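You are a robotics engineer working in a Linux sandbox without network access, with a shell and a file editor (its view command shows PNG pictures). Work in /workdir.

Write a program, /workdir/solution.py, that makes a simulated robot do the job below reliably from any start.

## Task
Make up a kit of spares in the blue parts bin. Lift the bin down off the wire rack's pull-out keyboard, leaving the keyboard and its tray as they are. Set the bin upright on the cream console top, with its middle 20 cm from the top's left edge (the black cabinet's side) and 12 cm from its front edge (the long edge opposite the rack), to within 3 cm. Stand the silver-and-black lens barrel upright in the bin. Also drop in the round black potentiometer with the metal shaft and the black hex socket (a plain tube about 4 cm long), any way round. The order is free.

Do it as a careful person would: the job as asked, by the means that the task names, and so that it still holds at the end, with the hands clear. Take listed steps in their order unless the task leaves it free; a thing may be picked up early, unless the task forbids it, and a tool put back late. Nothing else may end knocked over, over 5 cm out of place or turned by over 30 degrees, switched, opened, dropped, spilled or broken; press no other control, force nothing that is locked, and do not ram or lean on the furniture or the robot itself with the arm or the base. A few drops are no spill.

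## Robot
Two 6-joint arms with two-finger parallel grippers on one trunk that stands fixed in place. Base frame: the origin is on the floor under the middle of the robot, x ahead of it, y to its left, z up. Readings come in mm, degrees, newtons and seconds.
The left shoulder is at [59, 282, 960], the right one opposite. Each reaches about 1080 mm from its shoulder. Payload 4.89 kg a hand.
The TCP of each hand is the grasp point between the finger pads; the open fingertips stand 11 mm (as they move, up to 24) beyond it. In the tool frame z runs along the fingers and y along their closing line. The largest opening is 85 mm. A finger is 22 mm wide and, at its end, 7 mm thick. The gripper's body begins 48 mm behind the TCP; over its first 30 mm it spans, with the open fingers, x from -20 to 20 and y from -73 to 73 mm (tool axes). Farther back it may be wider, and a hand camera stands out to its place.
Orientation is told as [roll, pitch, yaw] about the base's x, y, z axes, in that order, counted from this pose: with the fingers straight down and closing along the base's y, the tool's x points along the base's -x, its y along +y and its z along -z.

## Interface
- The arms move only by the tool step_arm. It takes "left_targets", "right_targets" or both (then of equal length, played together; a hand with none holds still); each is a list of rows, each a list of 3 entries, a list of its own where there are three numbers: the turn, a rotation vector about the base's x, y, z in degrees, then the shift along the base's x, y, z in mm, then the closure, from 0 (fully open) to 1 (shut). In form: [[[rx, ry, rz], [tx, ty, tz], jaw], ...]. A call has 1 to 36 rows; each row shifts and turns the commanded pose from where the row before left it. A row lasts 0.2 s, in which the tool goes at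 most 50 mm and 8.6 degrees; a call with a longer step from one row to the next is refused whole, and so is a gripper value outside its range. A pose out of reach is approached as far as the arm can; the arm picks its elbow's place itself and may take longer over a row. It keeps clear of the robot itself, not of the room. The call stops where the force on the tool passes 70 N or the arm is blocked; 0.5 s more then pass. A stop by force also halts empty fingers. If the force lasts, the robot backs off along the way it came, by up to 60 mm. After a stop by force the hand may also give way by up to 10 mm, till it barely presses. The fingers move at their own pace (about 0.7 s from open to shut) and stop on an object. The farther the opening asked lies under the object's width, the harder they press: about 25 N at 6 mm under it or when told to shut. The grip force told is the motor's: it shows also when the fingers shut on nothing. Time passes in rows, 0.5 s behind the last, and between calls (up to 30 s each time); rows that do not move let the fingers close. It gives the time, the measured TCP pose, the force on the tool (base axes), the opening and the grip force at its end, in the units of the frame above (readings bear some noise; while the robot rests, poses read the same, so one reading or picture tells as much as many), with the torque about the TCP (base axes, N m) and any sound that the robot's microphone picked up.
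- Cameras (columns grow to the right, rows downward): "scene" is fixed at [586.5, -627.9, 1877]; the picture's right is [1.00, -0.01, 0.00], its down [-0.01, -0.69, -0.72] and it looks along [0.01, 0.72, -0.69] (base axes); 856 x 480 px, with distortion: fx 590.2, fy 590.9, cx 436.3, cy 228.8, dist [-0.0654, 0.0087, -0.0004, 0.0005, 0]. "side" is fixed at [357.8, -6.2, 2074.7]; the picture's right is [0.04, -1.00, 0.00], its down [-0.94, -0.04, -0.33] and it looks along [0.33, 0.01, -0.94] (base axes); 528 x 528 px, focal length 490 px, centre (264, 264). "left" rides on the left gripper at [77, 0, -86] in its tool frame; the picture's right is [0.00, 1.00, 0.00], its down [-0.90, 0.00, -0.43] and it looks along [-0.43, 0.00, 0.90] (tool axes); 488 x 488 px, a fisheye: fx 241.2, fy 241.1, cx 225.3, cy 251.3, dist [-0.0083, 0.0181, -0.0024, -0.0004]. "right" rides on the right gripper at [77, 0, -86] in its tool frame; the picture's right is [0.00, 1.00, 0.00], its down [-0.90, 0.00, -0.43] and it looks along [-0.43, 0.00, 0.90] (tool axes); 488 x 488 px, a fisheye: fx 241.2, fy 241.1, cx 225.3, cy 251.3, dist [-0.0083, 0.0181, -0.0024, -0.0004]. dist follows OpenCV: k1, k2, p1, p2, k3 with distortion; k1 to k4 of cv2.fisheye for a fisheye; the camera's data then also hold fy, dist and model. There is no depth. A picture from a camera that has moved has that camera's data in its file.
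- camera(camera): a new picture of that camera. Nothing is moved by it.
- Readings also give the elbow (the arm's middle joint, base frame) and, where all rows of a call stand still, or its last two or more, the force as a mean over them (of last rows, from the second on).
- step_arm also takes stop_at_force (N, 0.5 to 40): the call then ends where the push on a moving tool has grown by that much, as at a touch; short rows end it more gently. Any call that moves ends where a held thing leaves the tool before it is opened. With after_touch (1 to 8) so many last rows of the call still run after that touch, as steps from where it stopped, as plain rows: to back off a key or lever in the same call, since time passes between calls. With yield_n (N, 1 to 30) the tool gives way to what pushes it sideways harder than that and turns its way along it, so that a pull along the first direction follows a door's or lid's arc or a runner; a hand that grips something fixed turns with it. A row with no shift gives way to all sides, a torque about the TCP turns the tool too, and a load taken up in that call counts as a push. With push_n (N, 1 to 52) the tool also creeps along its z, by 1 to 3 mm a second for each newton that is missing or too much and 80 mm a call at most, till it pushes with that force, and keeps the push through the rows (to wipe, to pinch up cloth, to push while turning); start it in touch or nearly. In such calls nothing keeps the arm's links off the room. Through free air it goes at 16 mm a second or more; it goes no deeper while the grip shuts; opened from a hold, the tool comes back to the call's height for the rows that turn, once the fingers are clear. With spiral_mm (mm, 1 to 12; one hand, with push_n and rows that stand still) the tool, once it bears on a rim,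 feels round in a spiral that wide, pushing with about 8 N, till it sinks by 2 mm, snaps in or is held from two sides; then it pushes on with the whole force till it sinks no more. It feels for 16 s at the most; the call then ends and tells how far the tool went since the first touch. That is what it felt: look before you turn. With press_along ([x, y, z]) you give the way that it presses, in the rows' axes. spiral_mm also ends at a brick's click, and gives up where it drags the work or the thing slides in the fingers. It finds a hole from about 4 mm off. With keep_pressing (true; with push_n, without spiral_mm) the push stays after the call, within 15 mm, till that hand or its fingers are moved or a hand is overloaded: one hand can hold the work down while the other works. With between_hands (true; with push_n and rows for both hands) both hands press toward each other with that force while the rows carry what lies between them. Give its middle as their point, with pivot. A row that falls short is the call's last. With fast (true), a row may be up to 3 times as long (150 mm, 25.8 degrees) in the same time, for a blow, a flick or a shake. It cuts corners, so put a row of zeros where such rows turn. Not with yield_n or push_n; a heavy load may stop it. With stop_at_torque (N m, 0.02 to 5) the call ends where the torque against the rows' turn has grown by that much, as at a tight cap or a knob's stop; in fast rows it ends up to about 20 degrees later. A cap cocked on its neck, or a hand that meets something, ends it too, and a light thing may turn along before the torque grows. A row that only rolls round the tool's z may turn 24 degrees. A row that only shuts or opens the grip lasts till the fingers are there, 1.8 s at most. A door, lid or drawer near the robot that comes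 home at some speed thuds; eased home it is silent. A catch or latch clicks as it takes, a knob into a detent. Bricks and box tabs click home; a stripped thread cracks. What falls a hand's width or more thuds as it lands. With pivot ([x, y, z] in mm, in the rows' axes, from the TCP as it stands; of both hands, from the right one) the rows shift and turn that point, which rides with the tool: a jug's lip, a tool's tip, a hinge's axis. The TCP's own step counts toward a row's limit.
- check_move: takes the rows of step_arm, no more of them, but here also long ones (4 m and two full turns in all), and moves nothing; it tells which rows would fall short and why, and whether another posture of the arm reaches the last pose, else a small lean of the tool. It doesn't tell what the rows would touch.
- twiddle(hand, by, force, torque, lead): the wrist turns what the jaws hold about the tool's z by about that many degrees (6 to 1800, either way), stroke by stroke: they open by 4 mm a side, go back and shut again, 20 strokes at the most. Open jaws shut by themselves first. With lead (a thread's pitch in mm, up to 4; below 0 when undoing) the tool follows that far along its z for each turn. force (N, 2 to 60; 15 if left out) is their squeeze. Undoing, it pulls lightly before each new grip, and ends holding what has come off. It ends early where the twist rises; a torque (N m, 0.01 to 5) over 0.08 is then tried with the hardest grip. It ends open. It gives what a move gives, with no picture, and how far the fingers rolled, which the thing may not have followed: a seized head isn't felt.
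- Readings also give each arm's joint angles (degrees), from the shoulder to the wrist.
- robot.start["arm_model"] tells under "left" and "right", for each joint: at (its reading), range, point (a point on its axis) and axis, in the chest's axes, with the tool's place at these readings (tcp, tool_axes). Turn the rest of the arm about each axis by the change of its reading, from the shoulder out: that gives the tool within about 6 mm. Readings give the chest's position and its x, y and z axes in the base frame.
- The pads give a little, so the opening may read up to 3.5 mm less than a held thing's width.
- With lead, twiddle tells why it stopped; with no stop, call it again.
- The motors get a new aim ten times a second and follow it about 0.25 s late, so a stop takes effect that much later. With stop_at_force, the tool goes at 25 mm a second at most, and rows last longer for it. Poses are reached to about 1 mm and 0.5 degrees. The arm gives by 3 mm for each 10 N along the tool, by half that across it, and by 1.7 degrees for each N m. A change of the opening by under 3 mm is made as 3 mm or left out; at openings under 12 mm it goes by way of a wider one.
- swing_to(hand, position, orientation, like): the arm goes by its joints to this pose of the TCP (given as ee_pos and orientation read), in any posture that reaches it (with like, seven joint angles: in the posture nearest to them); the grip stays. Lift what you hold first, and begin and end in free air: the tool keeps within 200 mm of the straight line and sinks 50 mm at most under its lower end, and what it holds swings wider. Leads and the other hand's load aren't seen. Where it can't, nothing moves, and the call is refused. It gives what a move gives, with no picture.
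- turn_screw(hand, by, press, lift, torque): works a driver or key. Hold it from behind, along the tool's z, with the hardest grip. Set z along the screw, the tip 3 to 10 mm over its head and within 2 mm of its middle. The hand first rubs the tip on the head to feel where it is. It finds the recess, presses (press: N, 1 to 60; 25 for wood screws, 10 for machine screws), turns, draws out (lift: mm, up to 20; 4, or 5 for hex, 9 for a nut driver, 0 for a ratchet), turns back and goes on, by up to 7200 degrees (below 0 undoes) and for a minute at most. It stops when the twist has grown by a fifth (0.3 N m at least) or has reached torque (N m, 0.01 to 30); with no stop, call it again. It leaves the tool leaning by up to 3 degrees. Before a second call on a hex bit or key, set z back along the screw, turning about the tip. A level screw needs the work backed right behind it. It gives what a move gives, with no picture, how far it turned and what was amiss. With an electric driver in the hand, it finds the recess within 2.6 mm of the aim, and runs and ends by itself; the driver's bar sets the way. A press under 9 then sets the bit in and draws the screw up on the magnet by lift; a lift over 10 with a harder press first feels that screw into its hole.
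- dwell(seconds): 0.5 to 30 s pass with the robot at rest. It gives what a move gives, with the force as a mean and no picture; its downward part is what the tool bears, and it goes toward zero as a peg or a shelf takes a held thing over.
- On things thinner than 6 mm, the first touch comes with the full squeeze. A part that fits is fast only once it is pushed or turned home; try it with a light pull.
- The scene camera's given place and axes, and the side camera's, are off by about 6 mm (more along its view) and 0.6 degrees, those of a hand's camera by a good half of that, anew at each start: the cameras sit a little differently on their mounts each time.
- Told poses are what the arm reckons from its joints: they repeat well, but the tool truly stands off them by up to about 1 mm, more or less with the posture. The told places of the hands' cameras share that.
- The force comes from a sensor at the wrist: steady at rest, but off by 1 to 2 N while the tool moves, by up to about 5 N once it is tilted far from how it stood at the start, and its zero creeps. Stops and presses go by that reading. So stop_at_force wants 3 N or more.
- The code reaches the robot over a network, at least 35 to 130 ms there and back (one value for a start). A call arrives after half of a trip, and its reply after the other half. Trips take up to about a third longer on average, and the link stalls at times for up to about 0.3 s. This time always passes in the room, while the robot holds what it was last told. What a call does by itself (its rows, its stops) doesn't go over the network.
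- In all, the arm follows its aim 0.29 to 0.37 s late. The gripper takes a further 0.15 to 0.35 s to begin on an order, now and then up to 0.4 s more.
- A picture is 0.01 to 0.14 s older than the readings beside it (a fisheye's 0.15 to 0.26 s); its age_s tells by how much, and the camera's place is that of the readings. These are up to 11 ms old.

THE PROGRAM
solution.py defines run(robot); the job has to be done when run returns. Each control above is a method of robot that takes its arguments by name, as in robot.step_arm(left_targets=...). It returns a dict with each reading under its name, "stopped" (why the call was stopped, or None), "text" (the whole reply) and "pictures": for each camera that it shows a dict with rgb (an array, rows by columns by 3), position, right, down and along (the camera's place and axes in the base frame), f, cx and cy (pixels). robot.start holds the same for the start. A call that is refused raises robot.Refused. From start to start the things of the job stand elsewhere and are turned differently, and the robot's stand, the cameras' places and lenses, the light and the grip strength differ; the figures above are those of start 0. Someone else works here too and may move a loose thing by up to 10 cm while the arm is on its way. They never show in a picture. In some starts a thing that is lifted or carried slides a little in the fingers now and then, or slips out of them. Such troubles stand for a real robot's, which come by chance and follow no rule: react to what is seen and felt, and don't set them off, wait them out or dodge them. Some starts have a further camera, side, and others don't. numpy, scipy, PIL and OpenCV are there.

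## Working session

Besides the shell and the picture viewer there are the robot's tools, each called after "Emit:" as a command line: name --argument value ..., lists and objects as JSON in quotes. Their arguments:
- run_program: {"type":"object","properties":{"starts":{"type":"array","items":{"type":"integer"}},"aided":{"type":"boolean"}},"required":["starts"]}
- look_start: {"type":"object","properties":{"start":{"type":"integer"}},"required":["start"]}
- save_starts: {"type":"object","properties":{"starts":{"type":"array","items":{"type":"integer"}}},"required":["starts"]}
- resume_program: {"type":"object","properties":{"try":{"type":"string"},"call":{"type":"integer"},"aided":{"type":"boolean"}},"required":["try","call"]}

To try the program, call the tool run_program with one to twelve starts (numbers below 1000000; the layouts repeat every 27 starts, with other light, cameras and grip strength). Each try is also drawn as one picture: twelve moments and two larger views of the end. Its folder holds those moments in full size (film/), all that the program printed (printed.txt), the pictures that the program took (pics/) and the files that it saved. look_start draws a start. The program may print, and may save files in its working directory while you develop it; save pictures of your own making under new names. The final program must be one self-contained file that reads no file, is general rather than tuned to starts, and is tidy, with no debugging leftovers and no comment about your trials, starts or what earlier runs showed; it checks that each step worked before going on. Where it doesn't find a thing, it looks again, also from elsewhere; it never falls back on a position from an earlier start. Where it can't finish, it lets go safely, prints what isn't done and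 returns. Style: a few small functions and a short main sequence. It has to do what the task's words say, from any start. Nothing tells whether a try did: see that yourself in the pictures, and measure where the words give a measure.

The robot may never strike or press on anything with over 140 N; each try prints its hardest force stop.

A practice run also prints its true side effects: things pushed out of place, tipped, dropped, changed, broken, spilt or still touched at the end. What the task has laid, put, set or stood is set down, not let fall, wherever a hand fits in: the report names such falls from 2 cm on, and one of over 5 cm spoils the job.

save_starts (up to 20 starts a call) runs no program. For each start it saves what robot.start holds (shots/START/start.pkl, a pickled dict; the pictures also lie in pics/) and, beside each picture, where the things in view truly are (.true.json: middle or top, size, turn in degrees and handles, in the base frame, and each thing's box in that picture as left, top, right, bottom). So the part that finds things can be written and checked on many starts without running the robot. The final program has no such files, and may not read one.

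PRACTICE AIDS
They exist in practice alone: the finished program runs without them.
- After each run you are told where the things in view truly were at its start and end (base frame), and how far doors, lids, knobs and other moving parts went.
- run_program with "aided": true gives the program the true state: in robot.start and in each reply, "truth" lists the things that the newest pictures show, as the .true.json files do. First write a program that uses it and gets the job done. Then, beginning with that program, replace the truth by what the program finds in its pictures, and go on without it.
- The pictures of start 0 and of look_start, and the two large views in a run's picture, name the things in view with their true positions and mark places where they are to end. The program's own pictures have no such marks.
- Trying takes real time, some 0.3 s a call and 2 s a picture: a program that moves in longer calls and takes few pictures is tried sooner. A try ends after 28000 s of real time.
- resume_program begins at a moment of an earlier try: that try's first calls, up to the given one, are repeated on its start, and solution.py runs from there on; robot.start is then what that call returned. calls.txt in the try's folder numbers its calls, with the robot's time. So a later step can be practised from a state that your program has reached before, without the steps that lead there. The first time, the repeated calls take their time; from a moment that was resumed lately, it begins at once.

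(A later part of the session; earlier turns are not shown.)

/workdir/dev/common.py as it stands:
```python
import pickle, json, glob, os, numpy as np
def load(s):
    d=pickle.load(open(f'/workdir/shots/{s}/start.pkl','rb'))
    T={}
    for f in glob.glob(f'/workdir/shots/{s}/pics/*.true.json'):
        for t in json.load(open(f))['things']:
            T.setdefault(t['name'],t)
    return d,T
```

```bash
cd /workdir/dev; cat src/a_geometry.py src/c_robot.py
```

```text
"""Makes up a kit of spares in the blue parts bin.

Lengths are in mm and angles in degrees. Poses are 4x4 matrices in the console's frame: the origin is the top's
front left corner, x runs along the front edge, y toward the rack and z up.
"""
from collections import Counter, namedtuple
from contextlib import suppress
from itertools import islice, product
from operator import itemgetter

import cv2
import numpy as np
from numpy.linalg import inv, norm
from scipy import ndimage, optimize, signal
from scipy.spatial.transform import Rotation

TOP_SIZE, TOP_HEIGHT = (930, 490), 920
BIN_GOAL = np.array([200, 120, 30])
BIN_FLOOR = 4
TALLEST_CLUTTER, VOXEL = 100, 5
MATCH, POOR_MATCH = 0.28, 0.09  # the scores from which a part counts as found
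ROUNDS = 20

# Boxes (low corner, high corner) that the arms keep off.
TRAY = np.array([(148, 240, 258), (692, 500, 293)])
KEYBOARD = np.array([(190, 298, 293), (660, 470, 318)])
FURNITURE = np.array([
    TRAY, KEYBOARD,
    [(0, 0, -920), (930, 900, -20)],  # console
    [(0, 485, 0), (930, 1000, 1200)],  # rack
    [(745, 128, 0), (930, 490, 210)],  # wooden box
    [(925, -150, -920), (1500, 500, 1500)],  # pillar
    [(-1000, 500, -920), (0, 1000, 1200)]])  # cabinet

# Half sizes and corner radius of each thing, about its middle.
SIZES = {'bin': (99.5, 74, 30, 10), 'socket': (7.5, 7.5, 20, 7.5),
         'potentiometer': (11.5, 11.5, 22, 11.5), 'lens': (18.5, 18.5, 23, 18.5)}

# How each part looks: cylinders (from, to, radius, finish) along its z, the black one first.
BLACK, METAL, BROWN, MIRROR = (255, 0, 0, 255), (0, 255, 0, 255), (0, 0, 255, 255), (0, 0, 0, 255)
PARTS = {'socket': [(-20, 20, 7.5, BLACK)],
         'potentiometer': [(-22, 1, 11.5, BLACK), (1, 8, 4.5, METAL), (8, 22, 3, METAL)],
         'lens': [(-13, -3, 16, BLACK), (-23, -13, 16, BROWN), (-3, 23, 18.5, MIRROR)]}
STANDING, LYING = 0, 90
SPOTS_IN_BIN = {'socket': (55, 32), 'potentiometer': (50, -30), 'lens': (-40, 0)}

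# Where a hand camera is held to see the top or the keyboard: its place, and the hand's heading and lean.
LOOKOUTS = [((170, 30, 300), 75, 8), ((50, 130, 220), 20, 20), ((290, 20, 220), 85, 15), ((400, 110, 210), 110, 15),
            ((480, 0, 220), 90, 15), ((560, 90, 210), 90, 18), ((670, 60, 220), 100, 18)]
OTHER_LOOKOUTS = [((x, y, 200), 80, lean) for x, (y, lean) in product((150, 330, 620), ((-70, 25), (120, 30)))]
KEYBOARD_LOOKOUTS = [((350, 190, 490), 70, 42), ((270, 230, 490), 45, 44), ((480, 190, 490), 105, 42)]

Hold = namedtuple('Hold', 'cost pose opening least most')  # the hand's pose on a thing, and the widths it may close to


class Trouble(Exception):
    """A step that can't go on as planned."""


# ---------------------------------------------------------------- geometry

def pose(position=(0, 0, 0), **turns):
    """The pose at a position, turned about its own axes in the order given."""
    matrix = np.eye(4)
    matrix[:3, 3] = position
    if turns:
        matrix[:3, :3] = Rotation.from_euler(''.join(turns).upper(), list(turns.values()), degrees=True).as_matrix()
    return matrix


FINGERS_DOWN, BACK, HOVER = pose(y=180), pose((0, 0, -75)), pose((0, 0, 78))


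def hand_pose(position, heading, lean=0, roll=0):
    """Fingers down and leaning toward the heading, with the camera behind them."""
    return pose(position, z=heading, y=-lean, x=roll) @ FINGERS_DOWN


def apply(poses, points):
    shift = poses[:3, 3] if poses.ndim == 2 else poses[..., None, :3, 3]
    return np.asarray(points) @ np.swapaxes(poses[..., :3, :3], -1, -2) + shift


def difference(start, goal):
    return Rotation.from_matrix(goal[:3, :3] @ start[:3, :3].T).as_rotvec(degrees=True), goal[:3, 3] - start[:3, 3]


def distance(start, goal):
    return norm(goal[:3, 3] - start[:3, 3])


def between(start, goal, step):
    """Poses on the straight way to the goal, at most a step apart; a degree counts as 6 mm."""
    turn, shift = difference(start, goal)
    shares = np.linspace(0, 1, int(max(norm(shift), 6 * norm(turn)) / step) + 2)[1:, None]
    poses = np.tile(start, (len(shares), 1, 1))
    poses[:, :3, :3] = Rotation.from_rotvec(shares * turn, degrees=True).as_matrix() @ start[:3, :3]
    poses[:, :3, 3] += shares * shift
    return poses


def bearing(vector):
    return np.degrees(np.arctan2(vector[1], vector[0]))


def unit(vectors):
    return vectors / norm(vectors, axis=-1, keepdims=True)


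def ramp(values, zero, one):
    return np.clip((values - zero) / (one - zero), 0, 1)


def grid(xs, ys):
    return np.stack(np.broadcast_arrays(xs[None], ys[:, None], 0.0), -1)


def circle(count):
    angles = (np.arange(count) + 0.5) * 2 * np.pi / count
    return np.c_[np.cos(angles), np.sin(angles)]


def box_distance(beyond):
    """Signed distance from a box, given how far a point lies beyond its faces along each axis."""
    return norm(np.maximum(beyond, 0), axis=-1) + np.minimum(beyond.max(-1), 0)


def outside(name, place, points):
    """How far points lie outside a thing's sides, and beyond its ends."""
    *half, corner = SIZES[name]
    beyond = np.abs(apply(inv(place), points)) - half
    return box_distance(beyond[..., :2] + corner) - corner, beyond[..., 2]


def in_bin(bin_place, point):
    return bin_place is not None and max(outside('bin', bin_place, point)) < 0


def bin_ring(height, inset=0):
    *half, _, corner = SIZES['bin']
    return np.c_[np.sign(circle(16)) * np.subtract(half, corner + inset) + corner * circle(16), np.full(16, height)]


def resting(name, spot, heading, tip, floor=0):
    """The pose of a part that stands or lies at a spot."""
    return pose((*spot, floor + SIZES[name][2 if tip == STANDING else 0]), z=heading, y=tip)


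def posture(place):
    return STANDING if place[2, 2] > 0.7 else LYING


def hand_balls(opening):
    """Balls (x, y, z, radius) that fill the fingers, gripper, camera and wrist, in the tool's frame."""
    half = opening / 2
    tip = min(24, np.sqrt(57 ** 2 - (half - 5) ** 2) - 32)
    finger = [(x, half + 3.5, tip - back, 4) for x in (-7, 0, 7) for back in (4, 11, 18)]
    finger += [(x, half + out, tip - back, r)
               for x in (-5, 5) for out, back, r in ((7, 28, 7), (8, 38, 8), (15, 50, 13))]
    finger += [(0, half / 2 + 36, tip / 2 - 60, 17), (0, 55, -72, 19)]
    body = [(0, 0, -back, r) for back, r in zip((85, 115, 145, 175, 205, 235, 262), (38, 42, 42, 42, 45, 45, 45))]
    body += [(-38, 0, -70, 20), (-38, 0, -100, 20), (55, 0, -108, 12), (84, 0, -97, 20)]
    return np.vstack([finger, np.multiply(finger, (1, -1, 1, 1)), body])


def thing_balls(name, place=np.eye(4)):
    """Balls that fill a thing."""
    *half, radius = SIZES[name]
    centres = product(*(np.linspace(radius - h, h - radius, int((h - radius) / 10 + 1.9)) for h in half))
    return np.insert(apply(place, list(centres)), 3, radius, axis=1)


# ---------------------------------------------------------------- the robot in its workplace

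class Cell:
    """The robot, and what it has seen of the things around it."""

    def __init__(self, robot):
        self.robot, self.reply, self.from_base = robot, robot.start, np.eye(4)
        self.arms = [Arm(self, 'right'), Arm(self, 'left')]
        self.places, self.handled, self.grasps, self.first_views = {}, None, [], []
        self.map_clutter([])

    def map_clutter(self, plans):
        cells, heights = clutter_heights(plans)
        for name, place in self.places.items():
            heights[np.maximum(*outside(name, place, cells + (0, 0, min(place[2, 3], 60)))) < 12] = 0
        free = heights.T[..., None] <= np.arange(0, TALLEST_CLUTTER + 1, VOXEL)
        self.clutter = ndimage.distance_transform_edt(free, VOXEL)

    def clearance(self, poses, balls):
        """For each pose, how far the balls that it carries keep off everything but the handled thing."""
        points = apply(np.asarray(poses), balls[:, :3])
        beyond = np.maximum(FURNITURE[:, 0] - points[..., None, :], points[..., None, :] - FURNITURE[:, 1])
        nearest = np.clip(points, 0, (*TOP_SIZE, TALLEST_CLUTTER))
        clutter = ndimage.map_coordinates(self.clutter, np.moveaxis(nearest / VOXEL, -1, 0), order=1, mode='nearest')
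        gaps = [box_distance(beyond).min(-1) - 8, np.hypot(clutter, norm(points - nearest, axis=-1))]
        for name in self.places.keys() - {self.handled}:
            side, end = outside(name, self.places[name], points)
            gaps.append(box_distance(np.stack([np.abs(side) - 2 if name == 'bin' else side, end], -1)))
        return (np.min(gaps, axis=0) - balls[:, 3]).min(-1)

    def hazard(self, points):
        """How badly a fall from these points would end, from 0 to 1: wedged beside something tall, or off the top."""
        spots = np.moveaxis(points[..., :2], -1, 0)
        room = ndimage.map_coordinates(self.clutter[..., 50 // VOXEL], spots / VOXEL, order=1)
        return ramp(np.minimum(room, spots.min(0) / 2), 40, 10)

    def picture(self, camera):
        return self.robot.camera(camera=camera)['pictures'][camera]


class Arm:
    """One arm: what it reaches, and how it gets there."""

    def __init__(self, cell, side):
        self.cell, self.side, self.opening, self.parked = cell, side, 85, False
        self.load, self.mount_error = np.zeros((0, 4)), np.zeros(3)
        model, self.chest = cell.robot.start['arm_model'][side], pose(cell.robot.start['chest position'])
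        self.zero, self.limits, self.points, self.axes = (np.delete(np.float64(model[key]), 2, 0)
                                                          for key in ('at', 'range', 'point', 'axis'))
        self.limits += (8, -8)
        self.limits[[2, 4, 5]] = (14, 150), (20, 160), (-145, 145)  # off a straight elbow or wrist, and a half roll
        self.tool = pose(model['tcp'])
        self.tool[:3, :3] = Rotation.from_matrix(np.transpose(model['tool_axes'])).as_matrix()

    def read(self, name):
        return self.cell.reply[f'{self.side}_{name}']

    @property
    def pose(self):
        roll, pitch, yaw = self.read('orientation')
        return self.cell.from_base @ pose(self.read('ee_pos'), z=yaw, y=pitch, x=roll) @ FINGERS_DOWN

    @property
    def holding(self):
        return self.opening == 0 and self.read('gripper_width') > 1.2

    def heading(self, point):
        return bearing(point - apply(self.cell.from_base @ self.chest, self.points[0]))

    def twist(self, hand):
        """How far the hand's camera is turned from facing away from the shoulder."""
        return abs((bearing(hand[:, 1]) - 90 - self.heading(hand[:3, 3]) + 180) % 360 - 180)

    def forward(self, joints):
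        link, points, axes = self.cell.from_base @ self.chest, [], []
        turns = Rotation.from_rotvec(self.axes * (joints - self.zero)[:, None], degrees=True).as_matrix()
        for turn, point, axis in zip(turns, self.points, self.axes):
            points.append(apply(link, point))
            axes.append(link[:3, :3] @ axis)
            link = link @ np.vstack([np.c_[turn, point - turn @ point], (0, 0, 0, 1)])
        return link @ self.tool, np.array(points), np.array(axes)

    def solve(self, goal, joints):
        for _ in range(25):
            tool, points, axes = self.forward(joints)
            turn, shift = difference(tool, goal)
            error = np.r_[shift, 300 * np.radians(turn)]
            if np.abs(error).max() < 1:
                return joints, points
            jacobian = np.c_[np.cross(axes, tool[:3, 3] - points), 300 * axes].T
            change = np.degrees(np.linalg.solve(jacobian.T @ jacobian + 50 * np.eye(6), jacobian.T @ error))
            joints = np.clip(joints + change / max(1, np.abs(change).max() / 30), *self.limits.T)
        return None, None

    def reaches(self, poses, joints=np.array([0, 10, 80, 90, 90, 0])):
        """Whether the arm gets to these poses in turn, with its links clear of the room."""
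        for goal in poses:
            joints, points = self.solve(goal, joints)
            if joints is None:
                return False
            links = np.linspace(points[1:4], points[2:5], 8).reshape(-1, 3)
            if self.cell.clearance(np.eye(4), np.insert(links, 3, 60, axis=1)) < 2:
                return False
        return True

    def route(self, goal, margin):
        """The corners of a short way that keeps a margin off the room, or None. A load is kept low and in the open."""
        start, balls = self.pose, np.vstack([hand_balls(self.opening), self.load])
        ends = [(end[:3, 3], self.cell.clearance(end, balls)) for end in (start, goal)]

        def clear(first, last):
            poses = between(first, last, 15)
            need = np.min([room - 3 + norm(poses[:, :3, 3] - end, axis=1) / 8 for end, room in ends], axis=0)
            return (self.cell.clearance(poses, balls) >= np.minimum(need, margin)).all()

        def effort(option):
            leave, arrive, detour = option
            points = np.array([start, leave, arrive, goal])[:, :3, 3]
            lengths = norm(np.diff(points, axis=0), axis=1)
            if not self.holding:
                return lengths.sum() + 200 * detour
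            hazards = self.cell.hazard(np.linspace(points[:-1], points[1:], 16)).mean(0)
            return lengths @ (1 + 5 * hazards) + 200 * detour + points[:, 2].sum()

        def options():
            asides = [pose(aside) for aside in product((0, -90, 90, 170), (0, -50, -120, -250, 60), (0, 50, 120, 220))]
            steps = ([step for step in (end @ BACK, *(aside @ end for aside in asides)) if clear(end, step)]
                     for end in (start, goal))
            for leave, arrive, detour in sorted(product(*steps, (False, True)), key=effort):
                middle = (leave[:3, 3] + arrive[:3, 3]) / 2
                inner = [leave, hand_pose(middle, self.heading(middle), 20), arrive] if detour else [leave, arrive]
                if all(map(clear, inner, inner[1:])):
                    yield [*inner, goal]

        for corners in islice(options(), 100):
            way = [between(first, last, 40) for first, last in zip([start, *corners], corners)]
            if self.reaches(np.vstack(way), np.delete(self.read('joint angles'), 2)):
                return corners
        return None

    def send(self, rows, **options):
        self.cell.reply = self.cell.robot.step_arm(**{f'{self.side}_targets': rows}, **options)
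        return self.cell.reply['stopped']

    def move(self, goal, step=20, **options):
        """Goes straight to the goal, and tells whether it got there."""
        to_base = inv(self.cell.from_base)
        turn, shift = difference(to_base @ self.pose, to_base @ goal)
        count = int(max(norm(shift), 6 * norm(turn)) / step) + 1
        rows = [[(turn / count).tolist(), (shift / count).tolist(), 1 - self.opening / 85]] * count
        if max(norm(shift), 3 * norm(turn)) > 1.5:
            for first in range(0, count, 36):
                if self.send(rows[first:first + 36], **options):
                    break
        return distance(self.pose, goal) < 5

    def feel(self, goal):
        """Goes slowly toward the goal until it touches something. A single stop may be a mere jolt, so it takes two."""
        if not self.move(goal, 4, stop_at_force=6):
            self.move(goal, 4, stop_at_force=6)

    def grip(self, opening):
        if opening != self.opening:
            self.opening = opening
            self.send([[[0, 0, 0], [0, 0, 0], 1 - opening / 85]])
        return self.read('gripper_width')

    def follow(self, goals):
        """Goes to the first of the goals that there is a clear way to."""
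        reachable = islice((goal for goal in goals if self.reaches([goal])), 3)
        routes = (self.route(goal, margin) for margin, goal in product((16, 6, 1), reachable))
        corners = next(filter(None, routes), None)
        if not corners:
            raise Trouble(f'the {self.side} arm has no clear way')
        if not all(self.move(corner, 16 if self.holding else 40) for corner in corners):
            raise Trouble(f'the {self.side} arm stopped short: {self.cell.reply["stopped"]}')

    def park(self):
        if not self.parked:
            y = 480 if self.side == 'left' else -480
            self.follow(self.cell.from_base @ hand_pose((x, y, 1380), 0) for x in (380, 440))
            self.parked = True

    def travel(self, goals):
        """As follow, with the other arm out of the way."""
        next(arm for arm in self.cell.arms if arm is not self).park()
        self.parked = False
        self.follow(goals)

    def view(self):
        balls = np.vstack([hand_balls(self.read('gripper_width')), self.load])
        view = View(self.cell.picture(self.side), self.cell.from_base, self.pose, balls)
        if self.opening == 85 and not self.mount_error.any():
            self.mount_error = mount_error(view)
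        view.eye += view.tool[:3, :3] @ self.mount_error
        return view
```

```bash
cd /workdir/dev; cat src/b_vision.py; ls /workdir /workdir/tries 2>/dev/null | head -80
```

```text
# ---------------------------------------------------------------- pictures

class View:
    """A picture with its camera's geometry; for a hand camera also the tool's pose and the balls in the way."""

    def __init__(self, picture, from_base, tool=None, balls=()):
        self.rgb, self.eye, self.tool, self.balls = picture['rgb'], apply(from_base, picture['position']), tool, balls
        self.axes = np.array([picture[k] for k in ('right', 'down', 'along')]) @ from_base[:3, :3].T
        self.focal = np.array([picture['f'], picture.get('fy', picture['f'])])
        self.centre = np.array([picture['cx'], picture['cy']])
        self.fisheye, self.dist = picture.get('model') == 'fisheye', np.array(picture.get('dist', [0] * 5), float)

    def pixels(self, points):
        x, y, z = np.moveaxis((points - self.eye) @ self.axes.T, -1, 0)
        off = np.hypot(x, y) + 1e-9
        angle = np.arctan2(off, z)
        radius = angle if self.fisheye else np.tan(np.minimum(angle, 1.1))
        radius = radius * np.polyval([*self.dist[3 if self.fisheye else 1::-1], 1], radius ** 2)
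        return self.centre + self.focal * np.stack([x, y], -1) * (radius / off)[..., None]

    def rays(self, pixels):
        undistort = cv2.fisheye.undistortPoints if self.fisheye else cv2.undistortPoints
        flat = undistort(((pixels - self.centre) / self.focal)[:, None], np.eye(3), self.dist)[:, 0]
        return unit(np.c_[flat, np.ones(len(flat))] @ self.axes)

    def colours(self, points):
        return cv2.remap(self.rgb, self.pixels(points).astype(np.float32), None, cv2.INTER_LINEAR)

    def shows(self, points):
        pixels, rays = self.pixels(points), unit(points - self.eye)
        shown = (norm(pixels - self.centre, axis=-1) < 260) & ((pixels > 2) & (pixels < len(self.rgb) - 3)).all(-1)
        for centre, radius in zip(apply(self.tool, self.balls[:, :3]) - self.eye, self.balls[:, 3]):
            if norm(centre) > radius + 20:
                shown &= rays @ centre < np.sqrt(centre @ centre - (radius + 1) ** 2)
        return shown


def tones(rgb):
    """Brightness, and by how much blue or the warm colours prevail."""
    red, green, blue = np.moveaxis(np.float32(rgb), -1, 0)
    warm = np.maximum(red, green)
    return np.maximum(warm, blue), blue - warm


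def blueness(rgb):
    value, cool = tones(rgb)
    return cool / (value + 40)


def morph(image, operation, size):
    return cv2.morphologyEx(np.float32(image), operation, np.ones((size, size)))


def descend(misfit, guess, size):
    simplex = guess + size * np.vstack([np.zeros(len(guess)), np.eye(len(guess))])
    options = dict(initial_simplex=simplex, xatol=0.2, fatol=1)
    return optimize.minimize(misfit, guess, method='Nelder-Mead', options=options)


def fit_edges(contrast, edges, across, place, gaps):
    """Score and pose, near the origin, at which pairs of points across edges have the most contrast."""
    def misfit(values):
        pairs = [[apply(place(values), edges + side * across) for side in (g, -g)] for g in (gap, gap / 2, gap / 4)]
        return -np.mean([contrast(*pair) for pair in pairs])

    values = np.zeros(3)
    for gap in gaps:
        values = descend(misfit, values, gap).x
    return -misfit(values), place(values)


def mount_error(view):
    """How far a hand camera sits off its told place, in the tool's frame, from where it sees the open fingertips."""
    def contrast(*sides):
        outer, inner = (tones(view.colours(apply(view.tool, side)))[0] + 20 for side in sides)
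        return np.clip(np.log(outer / inner), -0.6, 0.6)

    lines = [[(11, 43.5, 8), (11, 48.5, 8), (0.7, 0, 0.7)], [(9, 42.5, 8), (-9, 42.5, 8), (0, -1, 0)],
             [(-11, 42.5, 6), (-11, 42.5, -8), (0, -1, 0)], [(11, 49.5, 7), (11, 49.5, 2), (0, 1, 0)]]
    first, last, outward = np.vstack([lines, np.multiply(lines, (1, -1, 1))]).transpose(1, 0, 2)
    score, fingers = fit_edges(contrast, np.linspace(first, last, 8), outward, pose, (8, 4, 1.5))
    return -fingers[:3, 3] * (score > 0.15)


# ---------------------------------------------------------------- finding the console top

def cream_edge(view, inner, outer):
    """How much each pair of points looks like the cream top beside something darker or redder."""
    sides = (np.moveaxis(np.log(view.colours(points) + np.float32(8)), -1, 0) for points in (inner, outer))
    (red, light, blue), (red_out, light_out, _) = sides
    cream = (light > 4.75) & (np.abs(red - light - 0.03) < 0.13) & (np.abs(blue - light + 0.09) < 0.14)
    step = light - light_out + 2 * (np.maximum(red_out - light_out, -0.03) - red + light)
    return (cream & (light_out > 2.2)) * ramp(step, 0, 0.35)


def search_top(pictures):
    """Score and base pose of the best front left corner of a cream top anywhere ahead of the robot."""
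    middle, span = pose((500, 0, TOP_HEIGHT)), 8 * np.arange(-150, 151)
    views, ground = [View(p, inv(middle)) for p in pictures], grid(span, span)
    edges = [np.float32(sum(cream_edge(v, ground + way, ground - way) for v in views))
             for way in (apply(pose(z=heading), (0, 10, 0)) for heading in range(0, 360, 15))]
    corners = []
    for heading in np.arange(0, 360, 1.5):
        spots = np.float32(apply(pose(z=heading), ground)[..., :2] / 8 + 150)
        front, back, left, right = (cv2.remap(edges[(round(heading / 15) + turn) % 24], spots, None, cv2.INTER_LINEAR)
                                    for turn in (0, 12, 18, 6))
        score = cv2.blur(front - back, (100, 1), anchor=(0, 0)) + 0.7 * cv2.blur(left - right, (1, 40), anchor=(0, 0))
        score -= 0.3 * cv2.blur(front, (15, 1), anchor=(14, 0)) + 0.3 * cv2.blur(left, (1, 15), anchor=(0, 14))
        corners.append((score.max(), middle @ pose(z=heading) @ pose(ground.reshape(-1, 3)[score.argmax()])))
    return max(corners, key=itemgetter(0))


def fit_top(view):
    """Score and pose of the top's corner that fits its front and left edges in a close view."""
    edges = np.linspace(0.02, 1, 60)[:, None] * np.array([[(700, 0, 0)], [(0, 330, 0)]])
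    return fit_edges(lambda inner, outer: cream_edge(view, inner, outer), edges, np.array([[(0, 1, 0)], [(1, 0, 0)]]),
                     lambda values: pose((*values[:2], 0), z=values[2] / 8), (24, 12, 4))


# ---------------------------------------------------------------- finding the bin

class BlueOutline:
    """The largest blue patch of a view, as how far it extends in 36 directions."""

    def __init__(self, view):
        mask = np.uint8(blueness(cv2.GaussianBlur(view.rgb, (0, 0), 0.8)) > 0.18)
        patches, _ = cv2.findContours(mask, cv2.RETR_EXTERNAL, cv2.CHAIN_APPROX_NONE)
        outline = max(patches, key=cv2.contourArea, default=None)
        self.eye, self.area = view.eye, 0 if outline is None else cv2.contourArea(outline)
        if self.area:
            rays = view.rays(np.float64(outline[:, 0]))
            self.middle = unit(rays.min(0) + rays.max(0))
            across = unit(np.cross(self.middle, view.axes[1]))
            self.ways = circle(36) @ [across, np.cross(self.middle, across)]
            self.extents = self.angles(rays).max(0) + 0.5 / view.focal[0]
            self.whole = view.shows(view.eye + rays[self.angles(rays).argmax(0)] + 0.03 * self.ways)

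    def angles(self, rays):
        return np.arctan2(rays @ self.ways.T, (rays @ self.middle)[:, None])

    def misses(self, points):
        """By how many pixels points overhang the patch; where the patch is cut off, they may."""
        over = 300 * (self.angles(points - self.eye).max(0) - self.extents)
        return np.where(self.whole, over, np.minimum(over, 0))


def fit_bin(views, guess=None):
    """The bin's pose from its blue outline, or None."""
    outlines = sorted((o for o in map(BlueOutline, views) if o.area > 5000), key=lambda o: -o.whole.sum())
    if not outlines or outlines[0].whole.sum() < 12:
        return None
    shell, best = np.vstack([bin_ring(-26), bin_ring(30)]), outlines[0]

    def place(values):
        return pose(values[:3], z=values[3], x=values[4], y=values[5])

    def misses(values):
        return np.concatenate([o.misses(apply(place(values), shell)) for o in outlines] + [values[4:] * (0.1, 0.3)])

    middle = best.eye + best.middle * 95 / np.tan(best.extents.mean()) if guess is None else guess[:3, 3]
    starts = [(*middle, heading, 0, 0) for heading in ((-45, 0, 45, 90) if guess is None else [bearing(guess[:, 0])])]
    fit = min((optimize.least_squares(misses, start, loss='soft_l1') for start in starts), key=lambda fit: fit.cost)
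    fit = optimize.least_squares(misses, fit.x, loss='cauchy')
    return place(fit.x) if np.percentile(np.abs(fit.fun), 75) < 4 else None


# ---------------------------------------------------------------- finding the parts

class Plan:
    """A view laid flat on the top, a pixel to the mm: where it shows the bare top, and spots that may be parts."""

    def __init__(self, view):
        ground, self.eye = grid(*map(np.arange, TOP_SIZE)), view.eye
        rgb, shown = cv2.GaussianBlur(view.colours(ground), (0, 0), 1), view.shows(ground)
        (value, cool), blue = tones(rgb), blueness(rgb) > 0.22
        bright = np.percentile(value[shown & ~blue], 85)
        cream = morph(np.maximum(value, 0.8 * bright * blue), cv2.MORPH_CLOSE, 71)
        plain = shown & ~blue & (cool > -0.32 * cream) & (cream > 0.45 * bright)
        tint = cool / (value + 1) - np.median((cool / (value + 1))[plain])
        foreign = (tint < -0.12) | (tint > 0.05) & (value < 0.8 * bright)  # brown, or grey but not white
        self.bare = morph(plain & ~foreign & (value > 0.71 * cream), cv2.MORPH_OPEN, 7)
        dark = morph(plain & (value < 0.52 * cream), cv2.MORPH_OPEN, 5)
        _, _, stats, middles = cv2.connectedComponentsWithStats(np.uint8(dark))
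        self.spots = [middle + (self.eye[:2] - middle) * 10 / self.eye[2] for area, middle in zip(stats[:, 4], middles)
                      if 80 < area < 2000 and 5 < min(middle) and middle[1] < 410 and norm(middle - self.eye[:2]) < 330]

    def passes(self, points):
        """Whether the lines of sight through points end on the bare top."""
        ends = self.eye[:2] + (points[..., :2] - self.eye[:2]) * self.eye[2] / (self.eye[2] - points[..., 2:])
        return cv2.remap(self.bare, np.float32(ends), None, cv2.INTER_NEAREST) > 0


def fit_standing_lens(views, low, high, bin_place):
    """Score and pose of the lens standing between two corners. Its sides mirror the top, so its round rim is sought."""
    level, span = grid(*map(np.arange, low, high)) + (0, 0, 44), np.arange(-19, 20)
    offsets = span + 1j * span[:, None]
    ring = (np.abs(np.abs(offsets) - 16) < 3) * np.exp(-2j * np.angle(offsets))
    edges, weights = 0, 0
    for view in views:
        down, across = np.gradient(cv2.GaussianBlur(np.log(view.colours(level)[..., 1] + np.float32(20)), (0, 0), 1))
        weight = view.shows(level) * np.minimum(1, 230 / norm(level - view.eye, axis=-1)) ** 3
        edges, weights = edges + weight * (across + 1j * down) ** 2 / (across ** 2 + down ** 2 + 4e-4), weights + weight
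    scores = signal.fftconvolve(edges / (weights + 0.4), ring, 'same').real / np.abs(ring).sum()
    rim = level.reshape(-1, 3)[scores.argmax()]
    return scores.max(), resting('lens', rim[:2], 0, STANDING, BIN_FLOOR * in_bin(bin_place, rim))


class Closeup:
    """What a view shows around a spot, a pixel to the mm, as gains for drawing each finish there."""

    def __init__(self, view, spot, bin_place):
        middle, span = np.array([*spot, 15]), np.arange(-48, 48)
        self.eye, self.range, ahead = view.eye, norm(middle - view.eye), unit(middle - view.eye)
        across = unit(np.cross(ahead, view.axes[1]))
        self.axes = np.array([across, np.cross(ahead, across), ahead])
        points = middle + grid(span, span) @ self.axes
        rgb, shown = cv2.GaussianBlur(view.colours(points), (0, 0), 0.7), np.float32(view.shows(points))
        value, cool = tones(rgb)
        if in_bin(bin_place, middle):
            shown *= self.paint(np.zeros_like(shown), apply(bin_place, bin_ring(30, inset=3)), 1)
        elif bin_place is not None and bin_place[2, 3] < TALLEST_CLUTTER:
            shown = self.paint(shown, apply(bin_place, np.vstack([bin_ring(-30), bin_ring(30, inset=-2)])), 0)
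        self.weight = min(1, 230 / self.range) ** 3 * (shown[36:60, 36:60].mean() > 0.5 and self.range < 400)
        if not self.weight:
            return
        light = np.percentile(value[shown > 0], 70)
        if in_bin(bin_place, middle):
            odd = stray = ramp(cool / max(np.median(cool[shown > 0]), 10), 0.75, 0.45)
            black, gaudy = odd * ramp(value / light, 0.95, 0.7), 0 * odd
        else:
            shade = value / cv2.blur(morph(np.minimum(value, light), cv2.MORPH_CLOSE, 35) + 1, (9, 9))
            gaudy = np.maximum(ramp(-cool / light, 0.28, 0.4), ramp(blueness(rgb), 0.2, 0.28))
            black = ramp(shade, 0.7, 0.52) * (1 - gaudy)
            odd = ramp(cv2.blur(morph(value, cv2.MORPH_GRADIENT, 3), (3, 3)) / light, 0.05, 0.13)
            stray = np.max([ramp(shade, 0.8, 0.6), ramp(value / light, 0.55, 0.4), gaudy], axis=0)
        brown = np.interp((rgb[..., 0] + 10.0) / (rgb[..., 1] + 10.0), (1.13, 1.25, 1.55, 1.8), (0, 1, 1, 0))
        finishes = np.dstack([black, odd * (1 - gaudy) * (1 - 0.5 * black), brown, shown])
        self.stakes, self.stray = shown[..., None] * (1, 1, 1, 0), stray * shown
        self.gains = self.stakes * (2 * finishes - 1)

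    def paint(self, canvas, points, colour):
        local = (points - self.eye) @ self.axes.T
        outline = cv2.convexHull(np.int32(16 * (48 + local[:, :2] * self.range / np.maximum(local[:, 2:], 20))))
        return cv2.fillConvexPoly(canvas, outline, colour, cv2.LINE_AA, 4)

    def match(self, cylinders, finishes):
        """What drawing these cylinders gains, less for what sticks out around them, and the most it could gain."""
        canvas = np.zeros(self.gains.shape, np.uint8)
        for index in np.argsort(-norm(cylinders.mean(1) - self.eye, axis=1)):
            self.paint(canvas, cylinders[index], finishes[index])
        fringe = morph(canvas[..., 3], cv2.MORPH_DILATE, 13) - morph(canvas[..., 3], cv2.MORPH_DILATE, 3)
        gain, stake = np.vdot(canvas, self.gains) - np.vdot(fringe, self.stray), np.vdot(canvas, self.stakes)
        return np.array([max(gain, gain / 5), stake]) * self.weight / 255


def fit_part(name, tip, views, spot, bin_place):
    """Score (up to 1) and pose of a standing or lying part whose black end is near a spot."""
    closeups = [closeup for closeup in (Closeup(view, spot, bin_place) for view in views) if closeup.weight]
    cylinders = np.array([[(*point, end) for end in ends for point in radius * circle(12)]
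                          for *ends, radius, _ in PARTS[name]])
    finishes, floor = [finish for *_, finish in PARTS[name]], BIN_FLOOR * in_bin(bin_place, (*spot, 15))

    def place(values):
        return resting(name, values[:2] - black_end(name, pose(z=4 * values[2], y=tip)), 4 * values[2], tip, floor)

    def misfit(values):
        placed = apply(place(values), cylinders)
        gain, stake = sum((closeup.match(placed, finishes) for closeup in closeups), np.array([0, 200]))
        return -gain / stake

    for size, nudges in ((4, (-12, 0, 12) if name == 'lens' else (0,)), (2, (0,))):
        guesses = np.add((*spot, 0), list(product(nudges, nudges, range(0, 90, 5 if tip == LYING else 90))))
        fit = descend(misfit, min(guesses, key=misfit), size)
        spot = fit.x[:2]
        if fit.fun > -0.1:
            break
    return -fit.fun * (1.1 if tip == STANDING else 1), place(fit.x)  # standing, it has no heading to fit with


def black_end(name, place):
    return apply(place, (0, 0, sum(PARTS[name][0][:2]) / 2))[:2]


def find_parts(views, spots, bin_place, earlier):
    """The parts' poses. Each spot is tried as each part in each posture, and the best matches win.

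    Given earlier views, a poor match counts too where those show nothing like it: a part may have rolled into clutter.
    """
    def is_new(score, place, name):
        spot, lead = black_end(name, place), score - POOR_MATCH
        return lead > 0 and lead > fit_part(name, posture(place), earlier, spot, bin_place)[0]

    spots = [spot for i, spot in enumerate(spots) if all(norm(spot - other) > 7 for other in spots[:i])]
    score, lens = fit_standing_lens(views, (-20, -20), (760, 430), bin_place)
    found = {'lens': lens} if score > MATCH else {}
    kinds = [kind for kind in product(PARTS, (LYING, STANDING)) if kind[0] not in found and kind != ('lens', STANDING)]
    fits = [(*fit_part(name, tip, views, spot, bin_place), name) for name, tip in kinds for spot in spots]
    for score, place, name in sorted(fits, key=itemgetter(0), reverse=True):
        apart = all(norm(black_end(name, place) - black_end(*other)) > 16 for other in found.items())
        if name not in found and apart and (score > MATCH or earlier and is_new(score, place, name)):
            found[name] = place
    return found


def find_again(name, view, known, bin_place):
    """The pose of a thing near its known one, from one close view, or None."""
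    if name == 'bin':
        return fit_bin([view], known)
    if name == 'lens' and posture(known) == STANDING:
        score, place = fit_standing_lens([view], known[:2, 3] - 40, known[:2, 3] + 40, bin_place)
    else:
        score, place = fit_part(name, posture(known), [view], black_end(name, known), bin_place)
    return place if score > 0.2 else None


def clutter_heights(plans):
    """For each cell of the top, the lowest height at which some line of sight passes it and meets the bare top."""
    cells = grid(*(np.arange(0, size, VOXEL) for size in TOP_SIZE))
    heights = np.full(cells.shape[:2], TALLEST_CLUTTER)
    for plan, z in product(plans, range(0, TALLEST_CLUTTER, VOXEL)):
        heights[plan.passes(cells + (0, 0, z)) & (heights > z)] = z
    return cells, heights

/workdir:
dev
pics
runs
shots
solution.py
start0
v
```

```bash
cd /workdir/dev; cat mk.sh; cat mock.py; cat src/tail.py; ls ../runs | tail -30
```

```text
#!/bin/sh
# compact mock table over all layouts
export OMP_NUM_THREADS=1
(python3 mock.py A $(seq 0 13) > /tmp/mockA 2>&1 &  python3 mock.py A $(seq 14 26) > /tmp/mockB 2>&1; wait)
cat /tmp/mockA /tmp/mockB | python3 -c "
import sys,re
for blk in sys.stdin.read().split('calls'):
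    n=re.findall(r'^ (\d+) [rl]',blk,re.M)
    if n: print(n[0], ' '.join(sorted(set(x for x in re.findall(r' ([rl]\d+)(?= [rl]\d|   )',blk) if x!='r0'))),'|',' | '.join(re.sub(r'op\d+ ','',x) for x in re.findall(r'((?:bin|soc|pot|len) [rl] .*?) \[',blk)),*re.findall(r'TROUBLE.*|IKFAIL|Trace.*|\w+Error.*',blk))
"
"""kinematic mock: checks reach/routes/plans on saved starts; pictures come from a log"""
import sys, time, pickle, kit
from kit import *
from common import load
np.set_printoptions(precision=1,suppress=True,linewidth=200)
N={'socket':'hex socket','potentiometer':'ten turn potentiometer','lens':'focus lens'}
class Mock:
    def __init__(s,start): s.start=start; s.state=dict(start); s.rows=0; s.calls=0; s.width=None
    def step_arm(s,left_targets=None,right_targets=None,**k):
        side='left' if left_targets else 'right'; rows=left_targets or right_targets; s.calls+=1; s.rows+=len(rows)
        arm=next(a for a in s.cell.arms if a.side==side); st=s.state=dict(s.state); s.cell.reply=st
        P=inv(s.cell.from_base)@arm.pose; j=np.delete(st[side+'_joint angles'],2); lim=arm.limits.copy(); arm.limits=lim+(-7,7)
        for t,sh,jaw in rows:
            assert norm(t)<8.6 and norm(sh)<50
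            P[:3,:3]=Rotation.from_rotvec(t,degrees=True).as_matrix()@P[:3,:3]; P[:3,3]+=sh
            j2,_=arm.solve(s.cell.from_base@P,j)
            if j2 is None: print('   IKFAIL',side,(s.cell.from_base@P)[:3,3],j)
            else: j=j2
        arm.limits=lim
        y,p,r=Rotation.from_matrix((P@inv(FINGERS_DOWN))[:3,:3]).as_euler('ZYX',degrees=True)
        st.update({side+'_ee_pos':P[:3,3],side+'_orientation':[r,p,y],side+'_joint angles':np.insert(j,2,0),side+'_gripper_width':85*(1-jaw) if jaw<1 else s.width,'stopped':None})
        return st
def setup(n):
    d,T=load(n); m=Mock(d); c=Cell(m); m.cell=c; t=T['console top']
    c.from_base=inv(pose(t['top'],z=t['yaw'])@pose((-300,-170,0)))
    L=apply(c.from_base,T['focus lens']['centre']) if 'focus lens' in T else (330,100,23)
    c.truth={'bin':pose((400,368,346),x=4.5),'socket':resting('socket',(538,234),125,90),'potentiometer':resting('potentiometer',(572,270),155,90),'lens':resting('lens',L[:2],0,0)}
    return m,c
def fake_heights(plans):
    cells=grid(*(np.arange(0,s,VOXEL) for s in TOP_SIZE)); h=np.zeros(cells.shape[:2],int)
    if not plans: return cells,h+100
    h=np.load('heights47.npy')
    return cells,h
if __name__=='__main__':
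  kit.clutter_heights=fake_heights; kit.track=lambda *a:np.eye(4)
  Arm.view=lambda a:(a.side[0],apply(a.pose,(77,0,-86)))
  pm=kit.plans
  def plan(c,n,g):
    t=time.time(); o=list(islice(pm(c,n,g),8)); r=min(o,key=itemgetter(0))[1:] if o else None
    if r is None: print('  NOPLAN',n,f'{time.time()-t:.0f}s',end=''); return o
    arm,hold,goal=r; G=c.places[n]@hold.pose; c.robot.width=hold.least+3
    print('  ',n[:3],arm.side[0],f'c{hold.cost:.0f} op{hold.opening:.0f} h{bearing(G[:,1])-90:.0f} tilt{np.degrees(np.arccos(-G[2,2])):.0f} r{hand_room(c,G,hold):.0f}',goal[:2,3].round(),f'{time.time()-t:.0f}s',end=''); return o
  kit.plans=plan
  rt=Arm.route
  def route(a,g,m):
    r=rt(a,g,m)
    if r and a.holding and 'W' in sys.argv[1]: print(' way',m,*(c[:3,3].round().astype(int).tolist() for c in [a.pose,*r]),end='')
    return r
  Arm.route=route
  sd=kit.lower; kit.lower=lambda a,d:sd(a,d+15)
  for n in map(int,sys.argv[2:]):
    m,c=setup(n); t=time.time(); c.places={}
    def sv(first=False):
        V=look(c,LOOKOUTS,c.arms)
        if first:
            V+=look(c,KEYBOARD_LOOKOUTS,c.arms); c.places=c.truth
        c.map_clutter([1]); want=[l[0] for l in LOOKOUTS]+[l[0] for l in KEYBOARD_LOOKOUTS]
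        print('\n',n,' '.join(f'{s}{norm(e-w):.0f}' for (s,e),w in zip(V,want)),end='')
    try:
        print('\n',n,*(f'{s}{norm(e-LOOKOUTS[0][0]):.0f}' for s,e in look(c,LOOKOUTS[:1],c.arms[1:])),'   ',end='')
        sv(True); place_bin(c)
        for name in ([] if 'B' in sys.argv[1] else PARTS): sv(); stow(c,name)
        for a in c.arms: a.park()
    except Trouble as e: print('TROUBLE',e)
    print(f'\n calls {m.calls} simtime {m.rows*.2+m.calls*.6:.0f} cpu {time.time()-t:.0f}')


# ======== development logging
import pickle as _pk, time as _tm, builtins as _bi, traceback as _tb
np.set_printoptions(precision=1, suppress=True, linewidth=200)
_out = None
_L = []
_T = {}
_S = dict(tag='', cell=None, t0=0)
_N = {'socket': 'hex socket', 'potentiometer': 'ten turn potentiometer', 'lens': 'focus lens', 'bin': 'parts bin'}
def log(*a):
    c = _S['cell']; _bi.print(f"{c.reply.get('time', 0):5.0f}" if c else '', *a, file=_out, flush=True)
def print(*a):
    log('PRINT', *a); _bi.print(*a)
def _true(c, n):
    t = _T.get(_N[n])
    if t is None: return None
    return apply(c.from_base, t['centre'] if n != 'bin' else np.add(t['top'], (0, 0, 26)))
_seen = {}
def _picture(self, name):
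    r = self.robot.camera(camera=name); _T.update({t['name']: t for t in r.get('truth', [])})
    for n in _N:
        if _N[n] in _T:
            p = np.array(_T[_N[n]].get('centre') or _T[_N[n]]['top'])
            if n == self.handled and _S['tag'] != 'track_' + n or _S.get('last') == n and n in [k for k in _N if _N[k] in [t['name'] for t in r.get('truth', [])]]: _S['last'] = None; _seen[n] = p
            if n in _seen and norm(p - _seen[n]) > 5: log('   TRUTH moved', n, _true(self, n), 'by', round(norm(p - _seen[n])))
            _seen[n] = p
    tr = _T.get('keyboard tray', {}).get('now')
    if tr and tr != _S.get('tr', 200): log('   TRAY', tr); _S['tr'] = tr
    pic = dict(r['pictures'][name])
    _L.append(dict(cam=name, tag=_S['tag'], pic=pic, truth=dict(_T), now=r.get('truth', []), from_base=self.from_base, places=dict(self.places),
                   load=next((a.load for a in self.arms if a.side == name), None), state={k: v for k, v in self.reply.items() if k not in ('pictures', 'truth')}))
    return r['pictures'][name]
Cell.picture = _picture
def _wrap(name, before=None, after=None, owner=None):
    f = getattr(owner, name) if owner else globals()[name]
    def g(*a, **k):
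        if before: before(*a, **k)
        r = f(*a, **k)
        if after: after(r, *a, **k)
        return r
    setattr(owner, name, g) if owner else globals().__setitem__(name, g)
def _tag(t): _S['tag'] = t
def _after_survey(r, c):
    o = []
    for n in SIZES:
        t = _true(c, n); p = r.get(n)
        o.append(f'{n[:3]} ' + ('NONE' if p is None else f'{p[:3, 3].round()}{"" if n == "bin" else "SL"[posture(p) > 0]}' + (f' e{norm(p[:3, 3] - t):.0f}' if t is not None else '')))
    log('survey', _S['n'], *o, *(f'{k}:{v}' for k, v in _S.pop('sc', {}).items()), f'cpu {_tm.process_time() - _S["t0"]:.0f}')
def _before_survey(c):
    _S['n'] = _S.get('n', 0) + 1; _tag(f'survey{_S["n"]}')
    if c.reply['time'] > 100 and not c.first_views: c.first_views = [c.arms[0].view()]
def _after_console(r, c):
    if 'console top' in _T:
        t = _T['console top']; e = c.from_base @ pose(t['top'], z=t['yaw']) @ pose((-300, -170, 0)); log('console err', e[:2, 3], round(bearing(e[:, 0]), 2), 'yaw', t['yaw'])
_plans = plans
def plans(c, n, goals):
    o = list(islice(_plans(c, n, goals), 8))
    if not o: log('plan', n, 'NONE'); return o
    _, arm, hold, goal = min(o, key=itemgetter(0)); g = c.places[n] @ hold.pose
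    log('plan', n, arm.side, f'cost {hold.cost:.1f} op {hold.opening} head {bearing(g[:, 1]) - 90:.0f} z', g[:3, 2].round(2).tolist(), f'room {hand_room(c, g, hold):.0f} goal', goal[:3, 3].round(), f'room {hand_room(c, goal @ hold.pose, hold):.0f} cpu {_tm.process_time() - _S["t0"]:.0f}')
    return o
def _after_send(r, a, rows, **k):
    rep = a.cell.reply; snd = [l for l in rep['text'].split('\n') if 'sound' in l or 'hear' in l]
    if (r and 'as much as was asked' not in r) or snd or (r and a.opening): log('   stop', a.side, a.pose[:3, 3].round(), 'w', a.read('gripper_width'), 'F', a.read('contact_force'), '' if r and 'as much as was asked' in r else str(r)[:160], snd or '')
_wrap('survey', _before_survey, _after_survey)
_wrap('find_console', lambda c: (_S.update(cell=c), _tag('console')), _after_console)
_wrap('search_top', after=lambda r, p: log('top score', round(float(r[0]), 2)))
_wrap('fit_top', after=lambda r, p: log('top fit', round(float(r[0]), 2), r[1][:2, 3]))
_wrap('find_bin', lambda c, v: _tag('keys'), lambda r, c, v: _tag(f'survey{_S["n"]}'))
_wrap('track', lambda c, a, n, f: _tag('track_' + n), lambda r, c, a, n, f: log('   track', n, r[:3, 3], 'err', '' if _true(c, n) is None else (r @ c.places[n])[:3, 3] - _true(c, n)))
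_wrap('lower', lambda a, d: _S.update(last=a.cell.handled), lambda r, a, d: log('   lowered to', round(a.pose[2, 3] - d - 15, 1), 'w', a.read('gripper_width')))
_wrap('send', after=_after_send, owner=Arm)
_wrap('grip', after=lambda r, a, o: log('   shut w', r, 'at', a.pose[:3, 3].round(), 'F', a.read('contact_force')) if o == 0 else None, owner=Arm)
_wrap('fit_part', after=lambda r, n, tip, v, *a: log('   score', round(r[0], 2)) if len(v) == 1 else _S.setdefault('sc', {}).__setitem__(n[:3] + str(tip), max(round(float(r[0]), 2), _S.get('sc', {}).get(n[:3] + str(tip), 0))))
_wrap('fit_standing_lens', after=lambda r, v, *a: log('   score', round(r[0], 2)) if len(v) == 1 else _S.setdefault('sc', {}).__setitem__('ring', round(float(r[0]), 2)))
_wrap('mount_error', after=lambda r, v: log('   mount', r))
def _after_route(r, a, goal, margin):
    if r and a.holding: log('   way', margin, *(c[:3, 3].round().astype(int).tolist() for c in [a.pose, *r]))
_wrap('route', after=_after_route, owner=Arm)
_CHAOS = 0
_send = Arm.send
def _chaos_send(a, rows, **k):
    n = a.cell.handled
    if _CHAOS and a.holding and len(a.load) and not k and n != 'bin' and len(rows) > 1 and _S.setdefault('drops', Counter())[n] < _CHAOS:
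        rng = _S.setdefault('rng', np.random.default_rng(int(abs(sum(a.cell.robot.start['right_ee_pos']) * 10 + a.cell.robot.start['pictures']['scene']['position'][0] * 100))))
        if rng.random() < 0.75:
            _S['drops'][n] += 1; i = int(len(rows) * rng.random() ** 2 * 0.7); rows = [list(r) for r in rows[:i + 1]]; _send(a, rows)
            for _ in range(60 if n == 'lens' and _S['drops'][n] == 1 else 0):
                h = rng.uniform(0, 360); g = pose(a.pose[:3, 3], z=h, y=42) @ pose(z=-h) @ pose(-a.pose[:3, 3]) @ a.pose; w = between(a.pose, g, 20)
                if a.cell.clearance(w, np.vstack([hand_balls(55), a.load])).min() > 3 and a.reaches(w, np.delete(a.read('joint angles'), 2)): a.move(g, 30); break
            _send(a, [[[0, 0, 0], [0, 0, 0], 1 - (a.read('gripper_width') + 15) / 85]]); log('   CHAOS drop', n, a.pose[:3, 3].round()); _S['last'] = n
            _send(a, [[[0, 0, 0], [0, 0, 0], 1]])
            return 'chaos'
    return _send(a, rows, **k)
Arm.send = _chaos_send
_run = run
def run(robot):
    global _out
    _out = open('out.txt', 'w'); _T.update({t['name']: t for t in robot.start.get('truth', [])}); _S['t0'] = _tm.process_time()
    try: _run(robot)
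    except Exception: log(_tb.format_exc()); raise
    finally:
        for l in _L: l['pic']['png'] = cv2.imencode('.png', l['pic'].pop('rgb'))[1]
        _pk.dump(_L, open('log.pkl', 'wb'))
018_start75
019_start75
020_start77
020_start78
020_start79
020_start80
020_start81
020_start82
021_start83
021_start84
021_start85
021_start86
021_start87
021_start88
021_start89
021_start90
021_start91
021_start92
022_start100
022_start101
022_start102
022_start103
022_start93
022_start94
022_start95
022_start96
022_start97
022_start98
022_start99
023_start98
```

```bash
cd /workdir/runs/023_start98; ls . film; cat out.txt; cat printed.txt; cd /workdir/dev; cat t98d.py
```

```text
.:
calls.txt
film
film.png
log.pkl
out.txt
pics
printed.txt
solution.py

film:
00_0s.png
01_22s.png
02_50s.png
03_81s.png
04_100s.png
05_133s.png
06_156s.png
07_193s.png
08_229s.png
09_305s.png
10_370s.png
11_416s.png
  192 top score 2.8
  202    mount [ 5.4 -0.7 -5.1]
  202 top fit 0.59 [ 4.2 -0.7]
  212    mount [ 1.5 -3.3 -2.5]
  212 top fit 0.65 [1.7 1.9]
  212 console err [1.  0.1] 0.3 yaw -45.0
  259    score -0.0
  259 survey 1 bin [199. 120.  30.] e2 soc [241. 150.  12.]L e1 pot [602. 285.  12.]L e4 len [409.  21.  23.]S e3 ring:0.52 soc90:0.62 soc0:0.01 pot90:0.19 pot0:-0.0 cpu 43
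  259 plan potentiometer right cost 11.0 op 64 head 63 z [0.18, 0.36, -0.91] room -4 goal [199. 120.  16.] room 12 cpu 46
  290    score 0.21
  290    track potentiometer [-0.7  0.   0. ] err [ 0.2 -3.8  0.5]
  298    shut w 44.6 at [597. 279.  26.] F [-1.0, -1.0, 0.6]
  300    way 16 [595, 272, 52] [595, 272, 52] [367, 174, 108] [197, 114, 108]
  314    lowered to 0.4 w 44.6
  334 survey 2 bin [200. 119.  29.] e2 soc [242. 150.  12.]L e2 pot [197. 109.  16.]L e2 len [410.  22.  23.]S e1 ring:0.5 soc90:0.57 soc0:0.14 pot90:0.56 pot0:0.32 cpu 59
  334 plan lens right cost 0.2 op 57.0 head 75 z [0.03, 0.1, -0.99] room 27 goal [160. 149.  27.] room 10 cpu 61
  351    score 0.37
  351    track lens [-1. -1.  0.] err [-1.5 -2.1  0. ]
  357    shut w 36.7 at [409.  20.  39.] F [0.2, -0.7, 2.9]
  360    way 16 [408, 18, 68] [408, 78, 68] [330, 98, 121] [160, 148, 121]
  376    lowered to -0.3 w 36.4
  400 survey 3 bin [199. 120.  29.] e2 soc [241. 150.  12.]L e1 pot [197. 110.  16.]L e1 len [158. 151.  27.]S e1 ring:0.54 soc90:0.54 soc0:0.14 pot90:0.51 pot0:0.27 cpu 75
  416 PRINT The kit is made up.
The kit is made up.
from bench import *
from common import load
n,L=next(logs('023_start98')); l=tagged(L,'track_potentiometer')[0]
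d,T=load(98%27)
class R: start=dict(d,**l['state'])
c=Cell(R); c.from_base=l['from_base']; c.places=l['places']; c.reply=l['state']
P=[Plan(view(x)) for x in tagged(L,'survey1')[1:]]; c.map_clutter(P); c.handled='potentiometer'
if len(sys.argv)>1:
    cells,h=clutter_heights(P); print('   ',cells[0,114:130,0].astype(int))
    for j in range(64,51,-1): print(j*5,h[j,114:130])
pl=c.places['potentiometer']; o=[]
for hold in part_holds('potentiometer',pl):
    g=pl@hold.pose; o.append((hand_room(c,g,hold),hold,g))
k=0
for r,hold,g in sorted(o,key=lambda x:-x[0]):
    if c.arms[0].reaches([g,g@BACK]):
        print(f'room {r:.1f} cost {hold.cost:.0f} op {hold.opening} head {bearing(g[:,1])-90:.0f}',g[:3,2].round(2).tolist(),g[:3,3]); k+=1
        if k>9: break
```

```bash
cd /workdir/dev; cat t_map2.py; cat fin.py; ls /workdir/runs | wc -l; ls /workdir/runs/*/log.pkl | wc -l; df -h /workdir | tail -1
```

```text
from fin import *
import kit_old
sets=[]
fb,V=views('022_start98',(615,49)); sets+=[[V[k] for k in (120,122,125,127,129,131,135,138,140,143,145,148,150)],[V[k] for k in (120,122,125,127,129,131,135)]]
for n,L in logs('01[136]_start[67][012347]'): sets.append([view(l) for l in tagged(L,'survey2')])
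ims=[]
for vs in sets:
    for P in (Plan,):
        c,h=clutter_heights([P(v) for v in vs]); h=h[:88,:156]
        ims.append(cv2.resize(cv2.applyColorMap(np.uint8(np.sqrt(h/100)*255),cv2.COLORMAP_TURBO)[::-1,:,::-1],None,fx=2.4,fy=2.4,interpolation=0))
mont('m0.jpg',ims,4)
# views from a final-build run: pictures + json only
from bench import *
import json
def views(d, top, yaw=-45):
    fb=inv(pose((*top,920),z=yaw)@pose((-300,-170,0))); out={}
    for f in sorted(glob.glob(f'/workdir/runs/{d}/pics/*_[rl]*.png')):
        j=json.load(open(f[:-3]+'json')); j['rgb']=cv2.imread(f)[...,::-1].copy()
        v=View(j,fb); cam=np.eye(4); cam[:3,:3]=v.axes.T; cam[:3,3]=v.eye
        m=np.eye(4); m[:3,:3]=np.array([[0,1,0],[-.903,0,-.43],[-.43,0,.903]]).T; m[:3,3]=(77,0,-86)
        v.tool=cam@inv(m); v.balls=hand_balls(85); out[int(f.split('/')[-1][:3])]=v
    return fb,out
def crop(v,p,half=55,out=220):
    a=unit(p-v.eye); x=unit(np.cross(a,(0,0.01,1))); y=np.cross(a,x); s=np.linspace(-half,half,out)
    return v.colours(p+s[None,:,None]*x+s[:,None,None]*y)
79
45
/dev/vda        252G  4.6G   77G   6% /
```

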